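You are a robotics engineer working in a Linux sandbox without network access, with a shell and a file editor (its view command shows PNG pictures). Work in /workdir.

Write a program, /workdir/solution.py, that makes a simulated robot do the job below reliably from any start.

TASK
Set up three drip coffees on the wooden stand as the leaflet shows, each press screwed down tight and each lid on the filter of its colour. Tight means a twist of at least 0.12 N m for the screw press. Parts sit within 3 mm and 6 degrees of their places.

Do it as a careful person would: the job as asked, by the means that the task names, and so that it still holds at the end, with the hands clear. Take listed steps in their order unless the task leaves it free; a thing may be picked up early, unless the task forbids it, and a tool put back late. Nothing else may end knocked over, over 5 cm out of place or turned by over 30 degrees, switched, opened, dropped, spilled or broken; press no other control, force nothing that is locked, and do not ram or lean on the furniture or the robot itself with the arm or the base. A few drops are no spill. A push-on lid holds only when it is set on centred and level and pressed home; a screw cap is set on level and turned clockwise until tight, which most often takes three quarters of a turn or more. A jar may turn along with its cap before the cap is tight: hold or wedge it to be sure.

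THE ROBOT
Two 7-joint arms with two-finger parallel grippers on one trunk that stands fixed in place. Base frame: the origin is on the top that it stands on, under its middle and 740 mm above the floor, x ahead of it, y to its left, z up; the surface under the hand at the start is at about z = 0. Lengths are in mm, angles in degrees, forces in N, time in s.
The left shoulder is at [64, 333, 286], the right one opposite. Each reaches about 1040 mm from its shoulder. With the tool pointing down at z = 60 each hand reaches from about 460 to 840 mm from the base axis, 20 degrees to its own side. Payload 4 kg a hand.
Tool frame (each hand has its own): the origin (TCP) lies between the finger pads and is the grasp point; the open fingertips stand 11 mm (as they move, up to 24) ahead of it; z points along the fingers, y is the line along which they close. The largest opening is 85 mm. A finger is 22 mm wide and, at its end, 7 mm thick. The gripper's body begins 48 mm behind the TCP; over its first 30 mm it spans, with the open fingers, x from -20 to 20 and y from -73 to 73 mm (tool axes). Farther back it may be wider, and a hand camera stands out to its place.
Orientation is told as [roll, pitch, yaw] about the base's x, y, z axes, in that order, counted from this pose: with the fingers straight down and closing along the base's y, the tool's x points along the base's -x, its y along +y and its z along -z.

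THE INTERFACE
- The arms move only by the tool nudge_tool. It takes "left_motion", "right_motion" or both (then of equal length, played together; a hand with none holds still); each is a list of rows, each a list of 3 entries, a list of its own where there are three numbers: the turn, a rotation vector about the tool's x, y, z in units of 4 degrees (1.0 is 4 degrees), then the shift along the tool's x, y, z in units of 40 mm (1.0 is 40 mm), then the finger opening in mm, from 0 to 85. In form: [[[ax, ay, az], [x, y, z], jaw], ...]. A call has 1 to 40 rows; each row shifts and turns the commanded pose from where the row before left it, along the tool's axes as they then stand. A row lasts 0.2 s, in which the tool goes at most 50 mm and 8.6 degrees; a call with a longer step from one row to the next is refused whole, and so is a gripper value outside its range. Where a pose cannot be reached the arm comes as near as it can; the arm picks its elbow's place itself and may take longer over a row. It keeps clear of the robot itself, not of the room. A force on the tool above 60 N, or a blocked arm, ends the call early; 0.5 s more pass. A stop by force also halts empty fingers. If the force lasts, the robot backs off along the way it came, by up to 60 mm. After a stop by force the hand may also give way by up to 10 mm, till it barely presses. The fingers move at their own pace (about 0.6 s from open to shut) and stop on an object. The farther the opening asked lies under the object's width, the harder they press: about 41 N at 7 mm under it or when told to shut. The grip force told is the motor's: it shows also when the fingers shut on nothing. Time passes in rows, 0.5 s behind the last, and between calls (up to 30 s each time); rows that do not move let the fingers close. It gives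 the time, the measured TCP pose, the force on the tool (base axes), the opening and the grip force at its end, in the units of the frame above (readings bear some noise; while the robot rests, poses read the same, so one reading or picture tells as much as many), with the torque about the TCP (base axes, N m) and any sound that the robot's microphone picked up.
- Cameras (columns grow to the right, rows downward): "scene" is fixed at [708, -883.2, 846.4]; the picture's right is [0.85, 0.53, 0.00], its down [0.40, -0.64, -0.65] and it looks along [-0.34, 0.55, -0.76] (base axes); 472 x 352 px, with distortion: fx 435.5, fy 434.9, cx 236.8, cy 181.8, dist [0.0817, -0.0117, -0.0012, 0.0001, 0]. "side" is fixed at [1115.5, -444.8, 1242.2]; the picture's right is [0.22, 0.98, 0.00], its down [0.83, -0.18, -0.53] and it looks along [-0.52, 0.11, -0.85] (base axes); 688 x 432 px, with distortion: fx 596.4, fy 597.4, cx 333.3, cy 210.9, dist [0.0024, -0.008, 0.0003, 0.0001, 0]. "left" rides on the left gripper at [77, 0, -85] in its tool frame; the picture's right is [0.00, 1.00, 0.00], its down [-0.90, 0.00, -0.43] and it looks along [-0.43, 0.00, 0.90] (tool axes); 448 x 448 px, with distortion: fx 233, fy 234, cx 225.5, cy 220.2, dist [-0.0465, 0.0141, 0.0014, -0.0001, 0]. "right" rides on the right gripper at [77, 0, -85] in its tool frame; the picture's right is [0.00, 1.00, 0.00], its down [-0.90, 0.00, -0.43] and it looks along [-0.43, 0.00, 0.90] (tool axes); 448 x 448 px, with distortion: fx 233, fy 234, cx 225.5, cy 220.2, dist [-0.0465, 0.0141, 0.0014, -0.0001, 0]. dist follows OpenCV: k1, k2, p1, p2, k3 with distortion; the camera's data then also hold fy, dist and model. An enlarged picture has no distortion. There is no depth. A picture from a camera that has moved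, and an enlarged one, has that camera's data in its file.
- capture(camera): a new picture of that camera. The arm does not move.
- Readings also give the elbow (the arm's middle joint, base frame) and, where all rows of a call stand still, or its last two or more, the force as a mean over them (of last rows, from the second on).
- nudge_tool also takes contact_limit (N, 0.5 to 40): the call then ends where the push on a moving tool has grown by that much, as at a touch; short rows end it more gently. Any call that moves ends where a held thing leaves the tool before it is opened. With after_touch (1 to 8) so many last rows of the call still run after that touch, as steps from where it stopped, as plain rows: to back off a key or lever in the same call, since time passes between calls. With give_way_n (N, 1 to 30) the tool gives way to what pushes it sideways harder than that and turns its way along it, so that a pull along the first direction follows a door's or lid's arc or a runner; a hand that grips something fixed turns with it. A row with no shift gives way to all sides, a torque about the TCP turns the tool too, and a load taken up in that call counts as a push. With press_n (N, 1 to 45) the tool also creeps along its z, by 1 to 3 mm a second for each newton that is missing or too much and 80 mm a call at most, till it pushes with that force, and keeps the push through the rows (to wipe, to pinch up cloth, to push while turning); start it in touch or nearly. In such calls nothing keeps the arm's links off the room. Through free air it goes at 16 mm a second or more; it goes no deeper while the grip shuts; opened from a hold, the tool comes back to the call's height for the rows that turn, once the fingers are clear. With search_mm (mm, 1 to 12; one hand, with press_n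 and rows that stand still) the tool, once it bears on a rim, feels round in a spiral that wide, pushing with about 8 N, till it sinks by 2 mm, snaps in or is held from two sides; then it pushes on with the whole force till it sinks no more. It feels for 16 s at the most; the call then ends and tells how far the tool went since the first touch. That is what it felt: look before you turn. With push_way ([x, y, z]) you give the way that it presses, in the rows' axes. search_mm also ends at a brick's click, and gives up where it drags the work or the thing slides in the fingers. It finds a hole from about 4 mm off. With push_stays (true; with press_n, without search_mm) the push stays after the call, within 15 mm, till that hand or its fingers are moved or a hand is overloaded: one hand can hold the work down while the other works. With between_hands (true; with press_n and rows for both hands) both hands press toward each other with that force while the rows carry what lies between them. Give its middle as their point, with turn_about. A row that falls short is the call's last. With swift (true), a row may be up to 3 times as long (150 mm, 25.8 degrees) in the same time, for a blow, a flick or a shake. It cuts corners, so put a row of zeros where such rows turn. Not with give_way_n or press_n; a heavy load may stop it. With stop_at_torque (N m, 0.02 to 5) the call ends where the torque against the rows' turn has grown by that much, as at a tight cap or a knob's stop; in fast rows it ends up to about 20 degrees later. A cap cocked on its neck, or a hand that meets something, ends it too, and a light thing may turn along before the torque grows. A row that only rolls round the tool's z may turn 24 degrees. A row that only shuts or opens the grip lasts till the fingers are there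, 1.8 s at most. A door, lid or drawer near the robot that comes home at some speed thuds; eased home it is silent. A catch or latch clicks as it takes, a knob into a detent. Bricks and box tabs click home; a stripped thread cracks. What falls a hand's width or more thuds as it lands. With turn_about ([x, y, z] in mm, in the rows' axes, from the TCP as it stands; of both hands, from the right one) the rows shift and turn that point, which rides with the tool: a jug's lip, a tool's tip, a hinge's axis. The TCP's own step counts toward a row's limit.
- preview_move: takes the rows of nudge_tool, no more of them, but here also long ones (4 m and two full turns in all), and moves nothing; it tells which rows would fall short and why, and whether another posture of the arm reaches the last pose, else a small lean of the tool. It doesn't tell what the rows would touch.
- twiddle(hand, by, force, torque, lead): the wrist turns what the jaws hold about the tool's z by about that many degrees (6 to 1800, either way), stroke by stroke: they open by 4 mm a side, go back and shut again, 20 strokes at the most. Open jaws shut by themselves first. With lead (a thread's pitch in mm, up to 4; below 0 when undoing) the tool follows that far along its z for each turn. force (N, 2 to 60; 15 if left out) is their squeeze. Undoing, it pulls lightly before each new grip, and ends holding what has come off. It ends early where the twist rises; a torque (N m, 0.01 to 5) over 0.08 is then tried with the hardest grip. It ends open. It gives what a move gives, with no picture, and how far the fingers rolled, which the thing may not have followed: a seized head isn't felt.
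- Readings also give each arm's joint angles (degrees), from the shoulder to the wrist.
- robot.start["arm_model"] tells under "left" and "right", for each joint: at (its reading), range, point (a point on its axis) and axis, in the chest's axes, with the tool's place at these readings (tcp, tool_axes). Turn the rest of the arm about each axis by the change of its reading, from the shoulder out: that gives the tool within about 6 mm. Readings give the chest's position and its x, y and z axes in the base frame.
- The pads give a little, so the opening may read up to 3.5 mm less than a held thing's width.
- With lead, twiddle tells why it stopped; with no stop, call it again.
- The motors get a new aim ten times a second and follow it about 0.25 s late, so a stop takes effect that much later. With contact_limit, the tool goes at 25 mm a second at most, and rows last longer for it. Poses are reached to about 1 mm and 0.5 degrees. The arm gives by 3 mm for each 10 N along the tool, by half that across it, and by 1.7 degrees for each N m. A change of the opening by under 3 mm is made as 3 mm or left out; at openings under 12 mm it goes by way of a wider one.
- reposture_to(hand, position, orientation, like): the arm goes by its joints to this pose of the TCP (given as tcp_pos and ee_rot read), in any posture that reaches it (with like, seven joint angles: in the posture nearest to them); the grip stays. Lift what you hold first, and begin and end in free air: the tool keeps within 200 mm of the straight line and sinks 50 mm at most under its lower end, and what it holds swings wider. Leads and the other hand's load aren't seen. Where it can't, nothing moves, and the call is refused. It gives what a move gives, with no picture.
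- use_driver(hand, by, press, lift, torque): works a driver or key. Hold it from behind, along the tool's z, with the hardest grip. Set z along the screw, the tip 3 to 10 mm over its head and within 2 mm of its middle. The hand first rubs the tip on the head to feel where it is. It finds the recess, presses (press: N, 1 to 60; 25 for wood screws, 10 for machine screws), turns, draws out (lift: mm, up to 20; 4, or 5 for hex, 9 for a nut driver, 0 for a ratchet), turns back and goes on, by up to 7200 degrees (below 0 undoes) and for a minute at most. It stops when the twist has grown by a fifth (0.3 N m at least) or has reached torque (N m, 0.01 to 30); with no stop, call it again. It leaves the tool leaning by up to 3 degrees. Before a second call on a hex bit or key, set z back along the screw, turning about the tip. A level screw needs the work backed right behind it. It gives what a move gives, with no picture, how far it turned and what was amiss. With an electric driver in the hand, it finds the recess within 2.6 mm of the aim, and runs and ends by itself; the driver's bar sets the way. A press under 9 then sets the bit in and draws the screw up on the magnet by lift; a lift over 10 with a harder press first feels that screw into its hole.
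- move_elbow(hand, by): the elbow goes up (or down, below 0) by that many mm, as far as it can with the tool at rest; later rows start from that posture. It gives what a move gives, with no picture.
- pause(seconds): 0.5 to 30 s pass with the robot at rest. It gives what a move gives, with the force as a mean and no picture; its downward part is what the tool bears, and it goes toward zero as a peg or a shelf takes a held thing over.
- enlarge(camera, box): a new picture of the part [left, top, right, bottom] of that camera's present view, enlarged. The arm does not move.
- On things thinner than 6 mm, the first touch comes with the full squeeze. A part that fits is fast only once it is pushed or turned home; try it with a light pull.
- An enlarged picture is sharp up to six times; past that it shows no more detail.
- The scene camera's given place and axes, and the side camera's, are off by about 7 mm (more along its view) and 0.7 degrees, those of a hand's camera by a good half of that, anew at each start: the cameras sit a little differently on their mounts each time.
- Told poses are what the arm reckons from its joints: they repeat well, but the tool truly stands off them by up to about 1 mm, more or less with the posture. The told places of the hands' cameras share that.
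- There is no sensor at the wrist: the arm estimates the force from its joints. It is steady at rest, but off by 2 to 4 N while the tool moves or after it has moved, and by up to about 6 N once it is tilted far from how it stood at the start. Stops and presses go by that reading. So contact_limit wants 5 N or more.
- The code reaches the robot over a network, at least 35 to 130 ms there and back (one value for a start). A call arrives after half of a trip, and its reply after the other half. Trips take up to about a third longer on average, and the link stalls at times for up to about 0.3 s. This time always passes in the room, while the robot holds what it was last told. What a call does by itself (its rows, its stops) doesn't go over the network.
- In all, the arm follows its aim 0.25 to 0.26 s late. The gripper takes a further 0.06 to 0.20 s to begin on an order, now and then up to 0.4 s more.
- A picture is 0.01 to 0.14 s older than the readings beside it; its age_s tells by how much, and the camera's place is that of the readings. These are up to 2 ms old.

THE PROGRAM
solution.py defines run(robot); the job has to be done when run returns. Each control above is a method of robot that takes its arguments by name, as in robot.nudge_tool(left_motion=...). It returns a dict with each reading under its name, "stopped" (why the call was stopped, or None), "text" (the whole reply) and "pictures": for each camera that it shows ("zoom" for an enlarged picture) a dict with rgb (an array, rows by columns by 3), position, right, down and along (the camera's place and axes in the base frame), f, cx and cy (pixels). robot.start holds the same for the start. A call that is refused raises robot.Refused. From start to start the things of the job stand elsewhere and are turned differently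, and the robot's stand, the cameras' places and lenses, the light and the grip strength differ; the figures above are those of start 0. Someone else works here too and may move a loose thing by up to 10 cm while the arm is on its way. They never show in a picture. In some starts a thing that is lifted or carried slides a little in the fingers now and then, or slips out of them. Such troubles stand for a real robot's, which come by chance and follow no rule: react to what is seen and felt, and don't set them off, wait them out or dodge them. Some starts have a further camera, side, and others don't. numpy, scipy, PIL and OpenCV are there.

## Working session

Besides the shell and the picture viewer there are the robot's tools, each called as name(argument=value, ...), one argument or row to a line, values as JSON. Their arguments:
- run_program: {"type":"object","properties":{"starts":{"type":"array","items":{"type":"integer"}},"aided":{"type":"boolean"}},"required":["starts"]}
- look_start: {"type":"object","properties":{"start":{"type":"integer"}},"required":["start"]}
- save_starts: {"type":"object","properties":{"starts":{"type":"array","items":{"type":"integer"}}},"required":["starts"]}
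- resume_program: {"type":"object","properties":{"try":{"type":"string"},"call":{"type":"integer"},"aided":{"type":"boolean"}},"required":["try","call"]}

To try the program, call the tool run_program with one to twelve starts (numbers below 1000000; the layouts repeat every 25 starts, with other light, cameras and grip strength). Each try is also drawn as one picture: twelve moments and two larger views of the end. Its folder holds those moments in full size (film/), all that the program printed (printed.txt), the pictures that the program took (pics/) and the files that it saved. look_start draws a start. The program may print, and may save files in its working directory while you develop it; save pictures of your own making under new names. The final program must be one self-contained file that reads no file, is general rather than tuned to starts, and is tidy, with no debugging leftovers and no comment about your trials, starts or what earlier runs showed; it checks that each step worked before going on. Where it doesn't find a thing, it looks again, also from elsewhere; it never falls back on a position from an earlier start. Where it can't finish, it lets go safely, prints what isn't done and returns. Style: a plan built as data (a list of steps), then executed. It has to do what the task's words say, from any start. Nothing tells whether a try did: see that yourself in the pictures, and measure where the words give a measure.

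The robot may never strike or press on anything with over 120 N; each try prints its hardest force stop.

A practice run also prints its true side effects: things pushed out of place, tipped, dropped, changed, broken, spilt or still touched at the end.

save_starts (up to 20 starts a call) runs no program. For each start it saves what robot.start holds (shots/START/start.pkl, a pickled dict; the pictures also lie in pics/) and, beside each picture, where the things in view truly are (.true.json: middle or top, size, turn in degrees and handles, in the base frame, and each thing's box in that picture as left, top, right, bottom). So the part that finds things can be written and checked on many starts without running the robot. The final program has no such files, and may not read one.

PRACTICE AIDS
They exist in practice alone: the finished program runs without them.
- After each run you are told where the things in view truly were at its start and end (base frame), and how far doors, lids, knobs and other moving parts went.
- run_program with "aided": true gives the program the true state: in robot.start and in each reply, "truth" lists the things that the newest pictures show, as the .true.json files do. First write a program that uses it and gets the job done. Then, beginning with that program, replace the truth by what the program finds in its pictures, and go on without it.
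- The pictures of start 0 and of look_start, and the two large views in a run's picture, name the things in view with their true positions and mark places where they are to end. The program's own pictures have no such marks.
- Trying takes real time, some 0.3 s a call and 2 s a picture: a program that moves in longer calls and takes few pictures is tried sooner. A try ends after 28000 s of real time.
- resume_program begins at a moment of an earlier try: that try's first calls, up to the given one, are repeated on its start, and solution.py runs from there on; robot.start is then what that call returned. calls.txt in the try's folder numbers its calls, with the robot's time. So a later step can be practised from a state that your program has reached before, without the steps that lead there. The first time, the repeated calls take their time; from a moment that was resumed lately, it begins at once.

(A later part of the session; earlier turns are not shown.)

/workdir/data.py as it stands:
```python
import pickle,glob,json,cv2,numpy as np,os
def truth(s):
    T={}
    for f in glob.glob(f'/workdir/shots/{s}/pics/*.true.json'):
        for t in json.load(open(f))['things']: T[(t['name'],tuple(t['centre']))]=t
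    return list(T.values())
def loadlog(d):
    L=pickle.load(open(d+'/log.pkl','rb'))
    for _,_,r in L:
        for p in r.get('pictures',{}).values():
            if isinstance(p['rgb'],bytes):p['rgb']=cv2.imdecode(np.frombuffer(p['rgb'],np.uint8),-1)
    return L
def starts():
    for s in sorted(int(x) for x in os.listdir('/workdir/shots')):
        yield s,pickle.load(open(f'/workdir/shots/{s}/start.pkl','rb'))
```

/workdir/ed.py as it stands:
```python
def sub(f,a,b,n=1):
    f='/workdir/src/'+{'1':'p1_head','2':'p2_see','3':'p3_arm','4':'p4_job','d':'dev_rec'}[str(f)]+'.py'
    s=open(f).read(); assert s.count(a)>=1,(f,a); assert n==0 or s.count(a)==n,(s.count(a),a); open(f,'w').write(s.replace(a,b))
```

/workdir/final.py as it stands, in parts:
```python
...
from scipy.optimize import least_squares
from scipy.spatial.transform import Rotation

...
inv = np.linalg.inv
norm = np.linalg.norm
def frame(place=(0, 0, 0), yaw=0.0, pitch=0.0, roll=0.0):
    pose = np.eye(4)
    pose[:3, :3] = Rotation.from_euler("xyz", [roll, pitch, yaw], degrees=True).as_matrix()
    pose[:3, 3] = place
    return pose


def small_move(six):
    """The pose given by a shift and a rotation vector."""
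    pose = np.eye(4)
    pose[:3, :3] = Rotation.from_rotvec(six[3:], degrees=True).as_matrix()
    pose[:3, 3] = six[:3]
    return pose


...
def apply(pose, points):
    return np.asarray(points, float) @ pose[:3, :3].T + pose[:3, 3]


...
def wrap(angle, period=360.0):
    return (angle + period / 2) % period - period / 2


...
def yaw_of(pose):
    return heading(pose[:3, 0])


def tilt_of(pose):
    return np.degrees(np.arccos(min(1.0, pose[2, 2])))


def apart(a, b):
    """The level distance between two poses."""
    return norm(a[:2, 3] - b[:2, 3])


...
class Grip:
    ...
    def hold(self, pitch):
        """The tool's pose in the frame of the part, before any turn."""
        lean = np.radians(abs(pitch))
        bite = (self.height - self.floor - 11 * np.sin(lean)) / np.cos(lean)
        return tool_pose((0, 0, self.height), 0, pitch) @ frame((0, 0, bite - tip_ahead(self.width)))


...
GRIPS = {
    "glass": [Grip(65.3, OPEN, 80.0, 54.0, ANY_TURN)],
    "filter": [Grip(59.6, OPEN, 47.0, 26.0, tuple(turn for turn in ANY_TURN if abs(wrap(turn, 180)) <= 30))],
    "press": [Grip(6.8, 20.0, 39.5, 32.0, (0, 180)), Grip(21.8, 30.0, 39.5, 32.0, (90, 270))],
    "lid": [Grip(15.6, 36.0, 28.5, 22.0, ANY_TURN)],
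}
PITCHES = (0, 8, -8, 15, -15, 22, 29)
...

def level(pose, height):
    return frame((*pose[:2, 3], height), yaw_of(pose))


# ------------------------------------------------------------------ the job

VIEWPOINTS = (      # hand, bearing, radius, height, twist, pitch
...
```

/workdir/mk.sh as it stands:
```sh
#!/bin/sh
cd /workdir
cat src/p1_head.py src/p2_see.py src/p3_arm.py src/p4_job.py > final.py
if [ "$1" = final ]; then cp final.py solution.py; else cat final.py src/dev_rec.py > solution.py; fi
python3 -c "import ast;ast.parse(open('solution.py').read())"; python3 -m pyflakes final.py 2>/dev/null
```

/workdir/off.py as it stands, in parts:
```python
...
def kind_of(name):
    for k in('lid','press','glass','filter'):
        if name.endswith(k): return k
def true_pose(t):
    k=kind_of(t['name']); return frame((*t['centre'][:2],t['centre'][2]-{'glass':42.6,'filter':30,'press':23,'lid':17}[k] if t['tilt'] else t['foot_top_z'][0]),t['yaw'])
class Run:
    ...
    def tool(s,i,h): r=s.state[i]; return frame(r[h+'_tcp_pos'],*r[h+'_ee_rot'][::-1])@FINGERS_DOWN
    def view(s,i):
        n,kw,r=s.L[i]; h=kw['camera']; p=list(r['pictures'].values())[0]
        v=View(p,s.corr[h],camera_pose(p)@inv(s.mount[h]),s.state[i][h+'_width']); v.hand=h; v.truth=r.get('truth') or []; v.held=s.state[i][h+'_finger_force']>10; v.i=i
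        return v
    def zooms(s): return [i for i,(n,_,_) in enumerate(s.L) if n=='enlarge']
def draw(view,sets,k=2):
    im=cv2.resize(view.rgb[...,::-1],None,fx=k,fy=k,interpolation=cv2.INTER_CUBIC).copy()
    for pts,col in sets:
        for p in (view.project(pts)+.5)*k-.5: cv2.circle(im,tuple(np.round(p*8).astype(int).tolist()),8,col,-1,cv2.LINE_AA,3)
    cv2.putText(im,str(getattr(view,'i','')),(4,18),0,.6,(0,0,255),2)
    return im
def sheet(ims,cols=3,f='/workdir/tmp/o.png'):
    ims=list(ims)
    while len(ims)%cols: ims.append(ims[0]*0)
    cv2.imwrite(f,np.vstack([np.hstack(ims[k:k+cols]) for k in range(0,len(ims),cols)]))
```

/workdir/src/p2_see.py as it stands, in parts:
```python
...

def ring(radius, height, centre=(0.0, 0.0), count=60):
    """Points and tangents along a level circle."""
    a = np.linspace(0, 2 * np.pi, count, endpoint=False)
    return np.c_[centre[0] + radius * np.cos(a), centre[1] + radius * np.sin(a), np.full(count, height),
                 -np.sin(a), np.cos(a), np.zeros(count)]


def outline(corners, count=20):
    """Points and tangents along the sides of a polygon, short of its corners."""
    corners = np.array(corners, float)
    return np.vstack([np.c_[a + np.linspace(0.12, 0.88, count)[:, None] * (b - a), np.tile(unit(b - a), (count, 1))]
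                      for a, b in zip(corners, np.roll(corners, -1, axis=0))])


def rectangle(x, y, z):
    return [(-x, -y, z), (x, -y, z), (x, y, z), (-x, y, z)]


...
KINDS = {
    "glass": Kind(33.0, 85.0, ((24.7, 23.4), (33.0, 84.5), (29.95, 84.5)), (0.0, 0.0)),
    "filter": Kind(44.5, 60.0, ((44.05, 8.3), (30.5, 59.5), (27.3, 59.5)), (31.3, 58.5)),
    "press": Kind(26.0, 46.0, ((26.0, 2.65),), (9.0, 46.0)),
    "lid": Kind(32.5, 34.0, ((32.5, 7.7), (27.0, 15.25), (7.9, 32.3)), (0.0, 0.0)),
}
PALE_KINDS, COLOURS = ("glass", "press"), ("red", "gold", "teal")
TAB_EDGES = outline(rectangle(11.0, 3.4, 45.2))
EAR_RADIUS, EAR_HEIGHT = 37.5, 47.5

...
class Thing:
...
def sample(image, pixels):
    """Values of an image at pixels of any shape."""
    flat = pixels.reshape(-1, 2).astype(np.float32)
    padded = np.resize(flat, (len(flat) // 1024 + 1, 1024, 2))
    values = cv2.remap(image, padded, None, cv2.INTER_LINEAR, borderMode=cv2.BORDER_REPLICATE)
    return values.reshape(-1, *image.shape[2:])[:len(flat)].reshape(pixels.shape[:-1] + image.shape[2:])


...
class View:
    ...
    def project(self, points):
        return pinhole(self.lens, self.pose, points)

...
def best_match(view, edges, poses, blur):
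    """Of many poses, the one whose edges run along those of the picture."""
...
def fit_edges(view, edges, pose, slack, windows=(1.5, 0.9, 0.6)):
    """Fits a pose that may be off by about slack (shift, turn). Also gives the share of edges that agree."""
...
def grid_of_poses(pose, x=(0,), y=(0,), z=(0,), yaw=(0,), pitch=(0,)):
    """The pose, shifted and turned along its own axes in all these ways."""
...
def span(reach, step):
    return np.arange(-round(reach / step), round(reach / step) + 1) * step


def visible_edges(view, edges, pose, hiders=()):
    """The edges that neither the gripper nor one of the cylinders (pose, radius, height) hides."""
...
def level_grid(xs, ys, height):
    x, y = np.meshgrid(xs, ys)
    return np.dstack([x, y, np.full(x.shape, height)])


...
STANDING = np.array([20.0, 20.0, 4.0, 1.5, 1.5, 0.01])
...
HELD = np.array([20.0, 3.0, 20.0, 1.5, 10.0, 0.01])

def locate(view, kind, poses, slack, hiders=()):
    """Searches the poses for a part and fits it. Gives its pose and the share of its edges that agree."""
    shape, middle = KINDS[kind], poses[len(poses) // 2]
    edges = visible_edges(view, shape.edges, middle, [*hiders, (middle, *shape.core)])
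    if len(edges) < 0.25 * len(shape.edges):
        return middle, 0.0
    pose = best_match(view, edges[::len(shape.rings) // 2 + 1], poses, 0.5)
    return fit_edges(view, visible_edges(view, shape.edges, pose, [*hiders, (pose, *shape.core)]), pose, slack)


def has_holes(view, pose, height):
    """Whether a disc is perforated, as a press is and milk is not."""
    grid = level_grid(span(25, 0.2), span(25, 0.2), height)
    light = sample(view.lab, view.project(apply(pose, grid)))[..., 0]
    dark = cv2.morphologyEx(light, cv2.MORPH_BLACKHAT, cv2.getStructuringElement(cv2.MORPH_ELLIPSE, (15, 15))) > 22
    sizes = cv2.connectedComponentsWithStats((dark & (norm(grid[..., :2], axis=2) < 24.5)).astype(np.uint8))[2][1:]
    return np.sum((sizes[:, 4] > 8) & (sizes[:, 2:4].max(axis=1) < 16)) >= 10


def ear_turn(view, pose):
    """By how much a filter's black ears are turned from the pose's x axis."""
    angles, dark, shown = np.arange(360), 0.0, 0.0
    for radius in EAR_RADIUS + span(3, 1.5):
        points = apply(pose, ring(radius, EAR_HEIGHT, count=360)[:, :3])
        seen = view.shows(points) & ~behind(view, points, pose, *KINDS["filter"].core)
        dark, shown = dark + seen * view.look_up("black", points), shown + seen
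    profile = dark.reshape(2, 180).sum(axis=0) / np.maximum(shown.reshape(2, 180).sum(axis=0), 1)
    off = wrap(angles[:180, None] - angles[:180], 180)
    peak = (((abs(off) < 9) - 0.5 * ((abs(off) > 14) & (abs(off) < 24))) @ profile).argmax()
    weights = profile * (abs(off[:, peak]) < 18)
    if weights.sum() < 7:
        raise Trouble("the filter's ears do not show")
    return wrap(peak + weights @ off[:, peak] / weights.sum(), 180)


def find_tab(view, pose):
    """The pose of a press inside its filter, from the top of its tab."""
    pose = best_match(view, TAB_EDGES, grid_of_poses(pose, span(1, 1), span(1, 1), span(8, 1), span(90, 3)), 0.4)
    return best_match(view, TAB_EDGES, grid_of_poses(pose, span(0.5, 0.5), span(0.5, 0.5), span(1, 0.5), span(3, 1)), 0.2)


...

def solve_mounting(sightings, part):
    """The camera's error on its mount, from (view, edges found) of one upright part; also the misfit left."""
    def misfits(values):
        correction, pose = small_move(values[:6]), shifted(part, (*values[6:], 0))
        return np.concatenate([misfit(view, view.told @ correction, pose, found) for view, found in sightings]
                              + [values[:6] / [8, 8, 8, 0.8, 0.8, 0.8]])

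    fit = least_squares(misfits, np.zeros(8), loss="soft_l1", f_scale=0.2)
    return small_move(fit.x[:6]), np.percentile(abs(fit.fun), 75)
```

View /workdir/tmp/o.png

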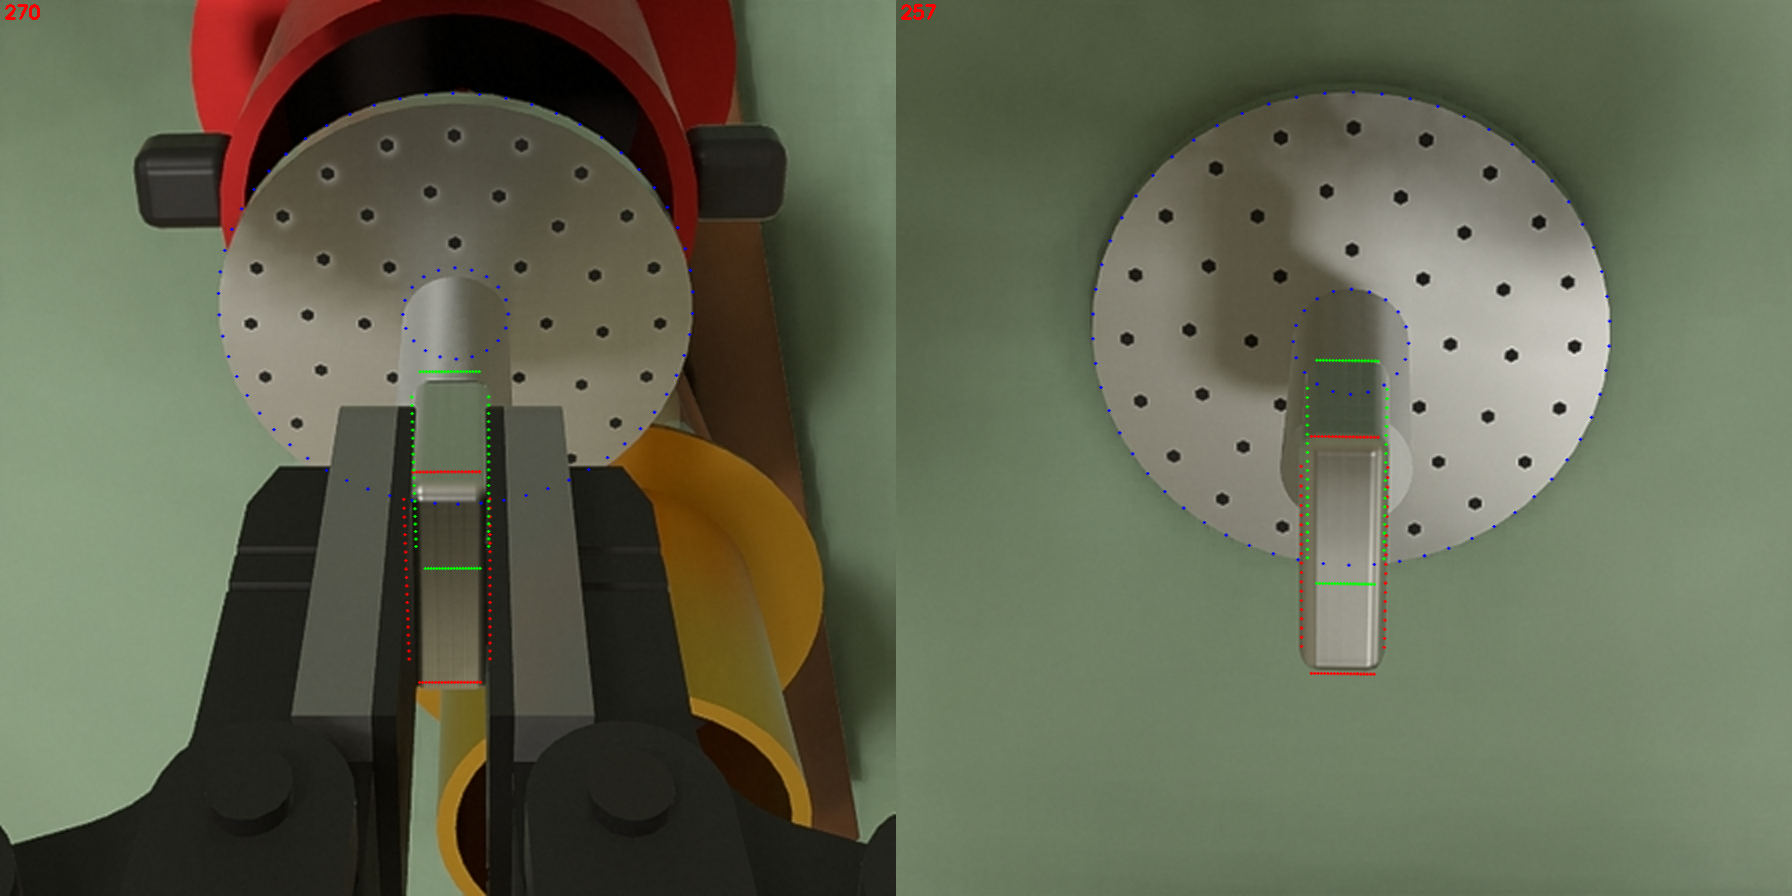

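```bash
cd /workdir && cat > tmp/a.py <<'E'
import sys; sys.path.insert(0,'/workdir')
from off import *
for d,fix in(('022_start6',[0.23,0.08,1.01,0.06,-0.09,0.03]),('022_start3',[0.12,-0.29,1.27,-0.01,-0.05,-0.03])):
  R=Run(d); R.corr['right']=R.corr['right']@small_move(np.array(fix)); n=0
  for i in R.zooms():
    v=R.view(i)
    if v.held or v.hand!='right' or not 95<v.tool[2,3]<110: continue
    T=[t for t in v.truth if 'press' in t['name'] and apart(true_pose(t),v.tool)<20]
    if not T: continue
    P=true_pose(T[0]); p,a=locate(v,'press',grid_of_poses(P,span(2,1),span(2,1)),np.array([20,20,.01,.01,.01,.01]))
    g=level_grid(span(25,.05),span(25,.05),3.0); L=sample(v.lab,v.project(apply(p,g)))[...,0]
    dark=cv2.morphologyEx(L,cv2.MORPH_BLACKHAT,cv2.getStructuringElement(cv2.MORPH_ELLIPSE,(61,61)))>35
    _,_,st,c=cv2.connectedComponentsWithStats(dark.astype(np.uint8)); ok=(st[:,4]>300)&(st[:,2:4].max(1)<50); xy=c[ok]*.05-25; r=norm(xy,axis=1); an=np.degrees(np.arctan2(xy[:,1],xy[:,0]))
    print(d,i,T[0]['yaw'],'hole r',np.sqrt(np.median(st[ok,4])/np.pi)*.05)
    for lo,hi,per in((7,12,60),(12,19,30),(19,24,20)):
        m=(r>lo)&(r<hi); print('  ',m.sum(),r[m].mean().round(2),r[m].std().round(2),np.sort(wrap(an[m],per)).round(1))
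    n+=1
    if n==2: break
E
python3 tmp/a.py
```

```text
022_start6 257 137.0 hole r 0.7452856844128397
   7 10.0 0.07 [-29.5 -15.7 -14.7  -0.2  14.   15.2  29.1]
   12 16.23 0.08 [-13.  -12.3  -8.8  -7.9  -4.5  -3.6  -0.1   0.6   4.4   4.7   8.8  13.3]
   19 22.45 0.09 [-9.9 -8.5 -7.9 -6.4 -5.9 -4.3 -4.  -2.2 -2.1 -0.2  1.7  1.9  3.6  4.
  5.5  6.   7.5  8.1  9.5]
022_start6 334 136.0 hole r 0.7691934093218175
   7 9.99 0.08 [-29.5 -15.7 -14.7  -0.2  14.1  15.2  29. ]
   12 16.23 0.08 [-13.1 -12.4  -8.9  -8.   -4.5  -3.6  -0.1   0.5   4.3   4.7   8.7  13.2]
   19 22.45 0.09 [-9.9 -8.5 -8.  -6.5 -6.  -4.4 -4.1 -2.3 -2.2 -0.3  1.5  1.8  3.5  3.9
  5.4  6.   7.4  8.   9.4]
022_start3 300 -41.0 hole r 0.7537792427747441
   7 10.03 0.04 [-29.8 -15.5 -14.1  -0.2  14.3  15.1  29.3]
   12 16.26 0.05 [-12.9 -12.4  -8.7  -8.1  -4.4  -3.8  -0.    0.4   4.4   4.6   8.7  13.2]
   19 22.51 0.05 [-8.4 -8.  -6.4 -6.1 -4.3 -4.1 -2.2 -2.2 -0.2  1.7  1.9  3.6  3.9  5.6
  6.   7.6  8.   9.6  9.9]
022_start3 382 -40.0 hole r 0.746885583966576
   7 10.02 0.04 [-29.4 -15.2 -14.1   0.1  14.5  15.5  29.5]
   12 16.25 0.05 [-12.6 -12.2  -8.4  -7.8  -4.1  -3.5   0.2   0.7   4.6   4.9   9.   13.5]
   19 22.49 0.06 [-9.7 -8.1 -7.8 -6.1 -5.8 -4.  -3.8 -2.  -1.9  0.1  1.9  2.1  3.9  4.2
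  5.8  6.2  7.8  8.3  9.8]
```

```bash
cd /workdir && sed -i 's/((7,12,60),(12,19,30),(19,24,20))/((7,12,45),(12,19,360\/14),(19,24,18))/; s/np.sort(wrap(an\[m\],per)).round(1)/np.percentile(wrap(an[m],per),[0,50,100]).round(1)/' tmp/a.py && python3 tmp/a.py
```

```text
022_start6 257 137.0 hole r 0.7452856844128397
   7 10.0 0.07 [-1.  -0.2  0.5]
   12 16.23 0.08 [8.3 8.9 9.2]
   19 22.45 0.09 [-0.5 -0.2  0.1]
022_start6 334 136.0 hole r 0.7691934093218175
   7 9.99 0.08 [-1.  -0.2  0.5]
   12 16.23 0.08 [8.3 8.8 9.2]
   19 22.45 0.09 [-0.6 -0.3  0.1]
022_start3 300 -41.0 hole r 0.7537792427747441
   7 10.03 0.04 [-0.7 -0.2  0.9]
   12 16.26 0.05 [8.4 8.8 9.1]
   19 22.51 0.05 [-0.4 -0.2 -0. ]
022_start3 382 -40.0 hole r 0.746885583966576
   7 10.02 0.04 [-0.5  0.1  0.9]
   12 16.25 0.05 [8.8 9.1 9.3]
   19 22.49 0.06 [-0.2  0.1  0.3]
```

```bash
cd /workdir && python3 - <<'E'
from ed import sub
sub(1,'from scipy.spatial.transform import Rotation','from scipy.spatial import cKDTree\nfrom scipy.spatial.transform import Rotation')
sub(2,'''def ring(radius, height, centre=(0.0, 0.0), count=60):
    """Points and tangents along a level circle."""
    a = np.linspace(0, 2 * np.pi, count, endpoint=False)''','''def ring(radius, height, centre=(0.0, 0.0), count=60, first=0.0):
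    """Points and tangents along a level circle."""
    a = np.radians(first + np.linspace(0, 360, count, endpoint=False))''')
sub(2,'''TAB_EDGES = outline(rectangle(11.0, 3.4, 45.2))
''','''PRESS_HOLES = np.vstack([ring(10.0, 3.0, count=8), ring(16.25, 3.0, count=14, first=9.0), ring(22.5, 3.0, count=20)])[:, :3]
''')
s=open('src/p2_see.py').read()
a=s.index('def locate('); b=s.index('def ear_turn(')
s=s[:a]+'''def locate(view, kind, poses, slack, hiders=()):
    """Searches the poses for a part and fits it. Gives its pose and the share of its edges that agree."""
    shape, middle = KINDS[kind], poses[len(poses) // 2]

    def edges_at(pose):
        return visible_edges(view, shape.edges, pose, [*hiders, (pose, *shape.core)])

    if len(edges_at(middle)) < 0.25 * len(shape.edges):
        return middle, 0.0
    guesses = middle, best_match(view, edges_at(middle)[::len(shape.rings) // 2 + 1], poses, 0.5)
    return max((fit_edges(view, edges_at(pose), pose, slack) for pose in guesses), key=lambda fit: fit[1])


def dark_dots(view, scale):
    """The pixels of dark dots of the size of a press's holes."""
    light, size = view.lab[..., 0], 2 * int(1.3 * scale) + 3
    filled = cv2.morphologyEx(light, cv2.MORPH_CLOSE, cv2.getStructuringElement(cv2.MORPH_ELLIPSE, (size, size)))
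    _, _, boxes, centres = cv2.connectedComponentsWithStats((filled - light > 0.17 * filled + 3).astype(np.uint8))
    dot = (boxes[:, 2:4].max(axis=1) < 2.2 * scale + 3) & (boxes[:, 2:4].min(axis=1) > 0.5 * scale)
    return np.vstack([centres[dot], [-1e4, -1e4]])


def locate_holes(view, poses, slack, holes=PRESS_HOLES):
    """Searches the poses for a press by the holes in its disc. Gives its pose and how many holes agree."""
    scale = view.scale(poses[len(poses) // 2][:3, 3])
    dots = cKDTree(dark_dots(view, scale))
    off = dots.query(view.project(holes @ np.swapaxes(poses[:, :3, :3], 1, 2) + poses[:, None, :3, 3]))[0] / scale
    pose, move = poses[np.exp(-off ** 2).sum(axis=1).argmax()], np.zeros(6)

    def pixels(six):
        return view.project(apply(pose @ small_move(six), holes))

    for window in (1.5, 0.8, 0.5):
        off, nearest = dots.query(pixels(move))
        near = off < window * scale
        move = least_squares(
            lambda six: np.r_[(pixels(six) - dots.data[nearest])[near].ravel() / scale, 0.2 * six / slack],
            move, loss="soft_l1", f_scale=0.15, x_scale=slack).x
    return pose @ small_move(move), near.sum()


def find_press(view, pose, depth):
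    """A press near a pose, turned in any way; None if no holes show there."""
    poses = grid_of_poses(pose, span(1, 1), span(1, 1), span(depth, 2), span(90, 2))
    pose, holes = locate_holes(view, poses, np.array([5.0, 5.0, depth + 1, 1.0, 1.0, 5.0]))
    return pose if holes >= 12 else None


'''+s[b:]
a=s.index('def find_tab('); b=s.index('def solve_mounting(')
s=s[:a]+'''def find_part(view, kind, poses, slack, hiders=()):
    """A part among the poses, with its x axis along a filter's ears or a press's tab; None if it is not there."""
    pose, agreement = locate(view, kind, poses, slack, hiders)
    if agreement < 0.55:
        return None
    if kind == "filter":
        return pose @ frame(yaw=ear_turn(view, pose))
    return find_press(view, pose, 0) if kind == "press" else pose


def identify(view, spot):
    """The part that an enlarged picture shows at a spotted place, or None."""
    eye, seen = view.pose[:3, 3], apply(spot.pose, [0, 0, KINDS[spot.kind].rings[0][1]])
    for kind in (spot.kind,) if spot.colour else ("press", "glass"):
        place = eye + (seen - eye) * (eye[2] - KINDS[kind].rings[0][1]) / (eye[2] - seen[2])
        pose = find_part(view, kind, grid_of_poses(frame(place * [1, 1, 0]), span(7, 1), span(7, 1), span(12, 4)), STANDING)
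        if pose is not None:
            return Thing(kind, spot.colour, level(pose, 0))
    return None


'''+s[b:]
open('src/p2_see.py','w').write(s)
sub(4,'''def level(pose, height):
    return frame((*pose[:2, 3], height), yaw_of(pose))


''','')
sub(1,'''def apart(a, b):''','''def level(pose, height):
    """The pose set upright at a height."""
    return frame((*pose[:2, 3], height), yaw_of(pose))


def apart(a, b):''')
E
./mk.sh; cat > tmp/a.py <<'E'
# press holes: standing (far/near) and held
import sys,time; sys.path.insert(0,'/workdir')
from off import *
for d,fix in(('022_start6',[0.23,0.08,1.01,0.06,-0.09,0.03]),('022_start3',[0.12,-0.29,1.27,-0.01,-0.05,-0.03])):
  R=Run(d); R.corr['right']=R.corr['right']@small_move(np.array(fix)); n=0
  for i in R.zooms():
    v=R.view(i)
    for t in v.truth:
        if 'press' not in t['name']: continue
        P=true_pose(t)
        if norm(v.project(apply(P,[0,0,20]))-224)>90: continue
        t0=time.time()
        if v.held and P[2,3]>100:
            n+=1
            if n%3: continue
            G=GRIPS['press'][0]; nom=v.tool@inv(G.hold(0)); pv=frame((0,0,G.height))
            p,a=locate_holes(v,grid_of_poses(nom@pv,x=span(8,1),z=span(10,1),pitch=span(16,2))@inv(pv),HELD)
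            print(d,i,'held',(p[:3,3]-P[:3,3]).round(1),a,round(tilt_of(p),1),t['tilt'],(inv(nom)@p)[:3,3].round(1),round(time.time()-t0,1))
        elif not t['tilt']:
            p=find_part(v,'press',grid_of_poses(level(P,0)@frame(yaw=33),span(7,1),span(7,1),span(12,4)),STANDING)
            print(d,i,round(v.scale(P[:3,3]),1),None if p is None else((p[:3,3]-P[:3,3]).round(1),round(wrap(yaw_of(p)-t['yaw'],180),1),round(tilt_of(p),1)),round(time.time()-t0,1))
E
python3 tmp/a.py
```

```text
022_start6 6 3.1 (array([-0.3,  1.6,  0.7]), np.float64(-0.3), np.float64(0.2)) 0.1
022_start6 29 2.7 (array([0.8, 0.9, 0.1]), np.float64(-0.2), np.float64(0.1)) 0.1
022_start6 220 1.0 None 0.1
022_start6 254 4.4 (array([ 0.6,  0.6, -0.4]), np.float64(-0.2), np.float64(0.1)) 0.2
022_start6 257 4.9 (array([ 0.3,  0.9, -0.3]), np.float64(-0.2), np.float64(0.1)) 0.1
022_start6 290 held [ 2.5 -0.7 -0.5] 33 6.5 6 [-1.  -0.2 -0.2] 0.2
022_start6 317 held [-0.9  3.  -0. ] 33 6.6 7 [-1.  -0.2 -0.1] 0.2
022_start6 331 4.4 (array([ 0.4,  0.5, -0.2]), np.float64(-0.3), np.float64(0.2)) 0.1
022_start6 334 4.9 (array([ 0.2,  0.7, -0.3]), np.float64(-0.3), np.float64(0.2)) 0.1
022_start6 364 held [-0.3  2.9 -0.8] 34 5.5 6 [-0.3 -0.3 -2.4] 0.2
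022_start6 393 held [ 1.   2.9 -0.2] 34 6.1 6 [-0.6  0.2 -2.5] 0.2
022_start6 407 4.3 (array([ 0.9,  0.3, -0.1]), np.float64(-0.3), np.float64(0.1)) 0.1
022_start6 410 4.9 (array([ 0.9,  0.6, -0.2]), np.float64(-0.3), np.float64(0.1)) 0.1
022_start6 440 held [ 2.3 -0.3 -0. ] 34 5.0 5 [-0.2 -0.4 -2.7] 0.2
022_start6 469 held [ 2.1 -0.4  0.2] 34 5.6 5 [-0.7 -0.1 -2.6] 0.2
022_start3 13 2.6 (array([-1.2, -0.9, -0.2]), np.float64(-0.4), np.float64(0.1)) 0.1
022_start3 32 2.6 (array([ 0.3,  0. , -0.1]), np.float64(0.1), np.float64(0.1)) 0.1
022_start3 296 4.3 (array([ 0.2,  0.3, -0.1]), np.float64(-0.2), np.float64(0.1)) 0.1
022_start3 300 5.0 (array([-0.1,  0.2,  0.1]), np.float64(-0.2), np.float64(0.1)) 0.1
022_start3 334 held [ 2.4 -0.2 -0.4] 32 5.2 5 [1.5 0.1 0.3] 0.1
022_start3 363 held [ 2.1 -0.   0.5] 32 5.5 5 [1.8 0.1 0.4] 0.1
022_start3 379 4.3 (array([ 0.7, -0.2,  0. ]), np.float64(0.1), np.float64(0.1)) 0.1
022_start3 382 4.8 (array([ 0.8, -0.3, -0. ]), np.float64(0.0), np.float64(0.1)) 0.1
022_start3 399 4.5 (array([-0.1,  0.2,  0.1]), np.float64(0.1), np.float64(0.1)) 0.1
022_start3 402 4.9 (array([-0. ,  0.4,  0.2]), np.float64(0.1), np.float64(0.1)) 0.1
022_start3 431 held [ 2.2 -2.4 -0.5] 33 6.0 6 [  2.9   0.5 -10.6] 0.1
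022_start3 447 4.4 (array([ 0.4, -0.5,  0.1]), np.float64(0.0), np.float64(0.0)) 0.1
022_start3 450 4.9 (array([ 0.3, -0.5,  0.1]), np.float64(0.0), np.float64(0.1)) 0.1
```

```bash
cd /workdir && cat > tmp/a.py <<'E'
import sys,time; sys.path.insert(0,'/workdir')
from off import *
FIX={('022_start6', 'left'):[-0.05,0.03,1.35,0.13,-0.04,0.07],('022_start6', 'right'):[ 0.23,0.08,1.01,0.06,-0.09,0.03],('022_start3', 'left'):[ 0.29,0.43,1.53,0.2,-0.06,-0.08],('022_start3', 'right'):[ 0.12,-0.29,1.27,-0.01,-0.05,-0.03]}
ims=[]
for d in('022_start6','022_start3'):
  R=Run(d)
  for h in R.corr: R.corr[h]=R.corr[h]@small_move(np.array(FIX[d,h]))
  for i in R.zooms():
    v=R.view(i)
    if not v.held: continue
    for t in v.truth:
        k=kind_of(t['name'])
        if k not in('glass','filter'): continue
        P=true_pose(t)
        if apart(P,v.tool)>15 or v.tool[2,3]-P[2,3]>90 or norm(v.project(apply(P,[0,0,30]))-224)>90 or abs(v.opening-GRIPS[k][0].width)>3: continue
        G=GRIPS[k][0]; pitch=min(PITCHES,key=lambda p:tilt_of(v.tool@inv(G.hold(p)))); nom=v.tool@inv(G.hold(pitch)); pv=frame((0,0,G.height)); out=[]
        for off in((0,0,0),(3,6,0),(-4,3,7)):
            st=nom@pv@frame((off[0],0,off[1]),pitch=off[2])@inv(pv)
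            p,a=locate(v,k,grid_of_poses(st@pv,x=span(8,1),z=span(10,1),pitch=span(16,2))@inv(pv),HELD)
            out.append(f"{(inv(nom)@p)[:3,3].round(1)} {tilt_of(p):.1f} a{a:.2f}")
            if k=='glass' and off==(0,0,0) and a<.6: ims.append(draw(v,[(apply(p,visible_edges(v,KINDS[k].edges,p)[:,:3]),(0,0,255))],1))
        print(d[-1],i,k,v.hand[0],'true',(inv(nom)@P)[:3,3].round(0),t['tilt'],*out)
if ims: sheet(ims[:6])
E
python3 tmp/a.py
```

```text
6 99 glass l true [ 1.  1. -0.] 1 [ 0.3  1.  -0.2] 0.5 a0.84 [ 0.3  1.  -0.2] 0.5 a0.84 [-1.4  0.4  2.6] 0.6 a0.47
6 123 glass l true [ 2.  1. -1.] 0 [-0.1  0.5 -0.4] 0.2 a0.85 [-0.1  0.5 -0.4] 0.2 a0.86 [ 1.6  0.5 -2. ] 2.6 a0.39
6 153 glass r true [ 1. -0.  0.] 0 [ 0.3 -0.7  0.3] 0.2 a0.69 [ 0.3 -0.7  0.3] 0.2 a0.69 [ 0.3 -0.7  0.3] 0.2 a0.69
6 159 glass r true [ 1. -1.  0.] 0 [ 0.3 -0.6  0.3] 0.3 a0.67 [ 0.3 -0.6  0.3] 0.3 a0.67 [-3.3 -0.4  4.2] 0.2 a0.39
6 165 glass r true [ 0. -0.  0.] 0 [ 0.3 -0.6  0.3] 0.3 a0.68 [ 0.3 -0.6  0.3] 0.3 a0.68 [ 0.3 -0.6  0.3] 0.3 a0.70
6 192 filter l true [-0.  1. -1.] 0 [-1.1  0.6 -0.7] 0.4 a0.94 [-1.1  0.6 -0.7] 0.4 a0.93 [-1.1  0.6 -0.7] 0.4 a0.93
6 220 filter r true [ 0. -0. -1.] 0 [-0.2 -0.3 -0.2] 0.4 a0.98 [-0.3 -0.3 -0.2] 0.4 a0.98 [-0.3 -0.3 -0.1] 0.4 a0.98
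6 244 filter r true [-1.  0. -0.] 0 [-0.6 -0.2 -0.2] 0.1 a0.96 [-0.6 -0.2 -0.3] 0.1 a0.96 [-0.6 -0.2 -0.2] 0.1 a0.97
3 99 glass l true [ 2. -3. -0.] 1 [-0.2 -1.   2.2] 0.7 a0.43 [ 3.7 -1.2 -2.8] 0.8 a0.35 [-0.  -0.9  2.2] 0.8 a0.45
3 124 glass l true [ 1. -3. -0.] 0 [ 0.8 -1.3 -0.5] 0.2 a0.57 [ 0.5 -1.1 -0.2] 0.3 a0.90 [-0.2 -1.3  0.8] 0.8 a0.44
3 130 glass l true [ 0. -3. -1.] 0 [ 0.8 -1.4 -0.5] 0.5 a0.62 [ 0.5 -1.2 -0.2] 0.4 a0.90 [-5.8 -0.3  7.9] 1.0 a0.36
3 136 glass l true [ 0. -3. -1.] 0 [ 0.7 -1.2 -0.4] 0.1 a0.59 [-1.4 -0.8  2.4] 0.2 a0.43 [ 0.3 -1.3  0.1] 0.6 a0.54
3 142 glass l true [ 0. -2. -1.] 0 [ 0.8 -1.4 -0.5] 0.5 a0.57 [ 0.5 -1.1 -0.2] 0.4 a0.91 [-5.8 -0.4  7.9] 1.1 a0.36
3 148 glass l true [ 1. -3. -1.] 0 [ 0.8 -1.4 -0.5] 0.7 a0.59 [ 0.5 -1.1 -0.2] 0.4 a0.91 [-5.7 -0.3  7.7] 1.1 a0.37
3 172 glass l true [ 1. -2. -0.] 0 [ 1.3 -1.5 -0.7] 0.3 a0.85 [ 1.3 -1.5 -0.7] 0.3 a0.84 [-0.3 -1.7  1. ] 1.9 a0.48
3 178 glass l true [ 1. -3. -1.] 0 [ 1.4 -1.7 -0.8] 0.8 a0.58 [ 1.3 -1.5 -0.7] 0.3 a0.84 [-0.2 -1.5  1.1] 1.6 a0.42
3 184 glass l true [ 1. -2. -0.] 0 [ 1.4 -1.7 -0.6] 1.1 a0.56 [ 1.3 -1.5 -0.7] 0.3 a0.84 [-0.2 -1.5  1.1] 1.5 a0.43
3 190 glass l true [ 2. -2. -1.] 0 [ 1.3 -1.5 -0.7] 0.4 a0.66 [ 1.3 -1.5 -0.7] 0.3 a0.84 [-0.5 -1.4  1.4] 1.6 a0.40
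3 199 glass l true [-1. -4. -5.] 4 [ 3.6 -0.4 -8.4] 1.8 a0.30 [-3.8 -1.  -0.7] 1.6 a0.39 [ 0.9 -0.4 -7.5] 1.0 a0.32
3 205 glass l true [-0. -4. -4.] 4 [-0.1  0.8 -8.6] 0.6 a0.28 [-1.3  0.7  0.1] 1.6 a0.30 [ 0.8 -0.5 -7.5] 0.9 a0.33
3 233 glass r true [ 1. -1. -9.] 1 [ 1.4 -0.9 -8.6] 0.6 a0.87 [-2.4 -0.8 -3.8] 1.0 a0.48 [ 1.4 -0.9 -8.6] 0.6 a0.87
3 258 filter r true [ 1.  0. -1.] 0 [ 1.2 -0.1 -0.2] 0.3 a0.97 [ 1.2 -0.1 -0.2] 0.3 a0.97 [ 1.2 -0.1 -0.2] 0.3 a0.97
3 284 filter r true [ 0. -0.  0.] 0 [0.8 0.1 0.2] 0.3 a0.97 [0.8 0.1 0.2] 0.2 a0.95 [0.8 0.1 0.2] 0.2 a0.96
```

```bash
cd /workdir && python3 - <<'E'
from ed import sub
sub(2,'''def ear_turn(''','''def find_held(view, kind, pose, turn):
    """A part that may have slid or swung in the fingers, which hold it at this turn; None if it is not there."""
    shape = KINDS[kind]
    if kind == "press":
        pivot = frame((0, 0, shape.height))
        poses = grid_of_poses(pose @ pivot, x=span(8, 1), y=span(1, 1), z=span(12, 1), pitch=span(12, 2)) @ inv(pivot)
        pose, holes = locate_holes(view, poses, HELD, apply(frame(yaw=-turn), PRESS_HOLES))
        return pose if holes >= 12 else None
    edges = visible_edges(view, ring(*shape.rings[0]), pose, [(pose, *shape.core)])
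    pose = best_match(view, edges, grid_of_poses(pose, span(12, 1), span(2, 1), span(14, 1)), 0.5)
    pose, pivot = fit_edges(view, edges, pose, STANDING)[0], frame((0, 0, shape.rings[0][1]))
    poses = grid_of_poses(pose @ pivot, x=span(1.5, 0.5), z=span(3, 0.5), pitch=span(14, 1)) @ inv(pivot)
    pose, agreement = locate(view, kind, poses, HELD)
    return pose if agreement > 0.5 else None


def ear_turn(''')
s=open('tmp/a.py').read()
s=s.replace("p,a=locate(v,k,grid_of_poses(st@pv,x=span(8,1),z=span(10,1),pitch=span(16,2))@inv(pv),HELD)","p=find_held(v,k,st,0); a=p is not None; p=p if a else st").replace(" a{a:.2f}"," {'' if a else 'NONE'}")
open('tmp/held.py','w').write(s)
E
./mk.sh; time python3 tmp/held.py
```

```text
6 99 glass l true [ 1.  1. -0.] 1 [ 0.3  1.  -0.2] 0.5  [ 0.3  1.  -0.2] 0.5  [ 0.3  1.  -0.2] 0.5 
6 123 glass l true [ 2.  1. -1.] 0 [-0.1  0.5 -0.4] 0.2  [-0.1  0.5 -0.4] 0.2  [-0.1  0.5 -0.4] 0.2 
6 153 glass r true [ 1. -0.  0.] 0 [ 0.3 -0.7  0.3] 0.2  [ 0.3 -0.7  0.3] 0.2  [ 0.3 -0.7  0.3] 0.2 
6 159 glass r true [ 1. -1.  0.] 0 [ 0.3 -0.6  0.3] 0.3  [ 0.3 -0.6  0.3] 0.3  [ 0.3 -0.6  0.3] 0.3 
6 165 glass r true [ 0. -0.  0.] 0 [ 0.3 -0.6  0.3] 0.3  [ 0.3 -0.6  0.3] 0.3  [ 0.3 -0.6  0.3] 0.3 
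6 192 filter l true [-0.  1. -1.] 0 [-1.1  0.6 -0.7] 0.4  [-1.1  0.6 -0.7] 0.4  [-1.1  0.6 -0.7] 0.4 
6 220 filter r true [ 0. -0. -1.] 0 [-0.2 -0.3 -0.2] 0.4  [-0.2 -0.3 -0.2] 0.4  [-0.3 -0.3 -0.2] 0.4 
6 244 filter r true [-1.  0. -0.] 0 [-0.6 -0.2 -0.3] 0.1  [-0.6 -0.2 -0.2] 0.1  [-0.6 -0.2 -0.2] 0.1 
3 99 glass l true [ 2. -3. -0.] 1 [ 1.9 -1.4 -0.5] 0.6  [ 1.9 -1.4 -0.5] 0.6  [ 1.9 -1.4 -0.5] 0.6 
3 124 glass l true [ 1. -3. -0.] 0 [ 0.5 -1.1 -0.2] 0.3  [ 0.5 -1.1 -0.2] 0.3  [ 0.5 -1.1 -0.2] 0.3 
3 130 glass l true [ 0. -3. -1.] 0 [ 0.5 -1.1 -0.3] 0.4  [ 0.5 -1.1 -0.3] 0.4  [ 0.5 -1.2 -0.3] 0.4 
3 136 glass l true [ 0. -3. -1.] 0 [ 0.5 -1.2 -0.2] 0.3  [ 0.5 -1.2 -0.2] 0.3  [ 0.5 -1.1 -0.2] 0.3 
3 142 glass l true [ 0. -2. -1.] 0 [ 0.5 -1.2 -0.2] 0.4  [ 0.5 -1.2 -0.2] 0.4  [ 0.5 -1.1 -0.2] 0.5 
3 148 glass l true [ 1. -3. -1.] 0 [ 0.5 -1.1 -0.3] 0.4  [ 0.5 -1.1 -0.3] 0.4  [ 0.5 -1.2 -0.3] 0.4 
3 172 glass l true [ 1. -2. -0.] 0 [ 1.3 -1.5 -0.7] 0.3  [ 1.3 -1.5 -0.7] 0.3  [ 1.3 -1.5 -0.7] 0.3 
3 178 glass l true [ 1. -3. -1.] 0 [ 1.3 -1.5 -0.7] 0.3  [ 1.3 -1.5 -0.7] 0.3  [ 1.3 -1.5 -0.7] 0.3 
3 184 glass l true [ 1. -2. -0.] 0 [ 1.3 -1.5 -0.7] 0.3  [ 1.3 -1.5 -0.7] 0.3  [ 1.3 -1.5 -0.7] 0.3 
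3 190 glass l true [ 2. -2. -1.] 0 [ 1.3 -1.5 -0.7] 0.3  [ 1.3 -1.5 -0.7] 0.3  [ 1.3 -1.5 -0.7] 0.3 
3 199 glass l true [-1. -4. -5.] 4 [0. 0. 0.] 1.7 NONE [3. 0. 6.] 1.7 NONE [-13.7   0.    3.6] 5.8 NONE
3 205 glass l true [-0. -4. -4.] 4 [ 0.  0. -0.] 1.7 NONE [3. 0. 6.] 1.7 NONE [-13.7  -0.    3.6] 5.6 NONE
3 233 glass r true [ 1. -1. -9.] 1 [ 1.4 -0.9 -8.6] 0.6  [ 1.4 -0.9 -8.6] 0.6  [ 1.4 -0.9 -8.6] 0.6 
3 258 filter r true [ 1.  0. -1.] 0 [ 1.2 -0.1 -0.2] 0.3  [ 1.2 -0.1 -0.2] 0.3  [ 1.2 -0.1 -0.2] 0.3 
3 284 filter r true [ 0. -0.  0.] 0 [0.8 0.1 0.2] 0.2  [0.8 0.1 0.2] 0.3  [0.8 0.1 0.2] 0.3 
real	0m16.842s
user	0m16.901s
sys	0m0.457s
```

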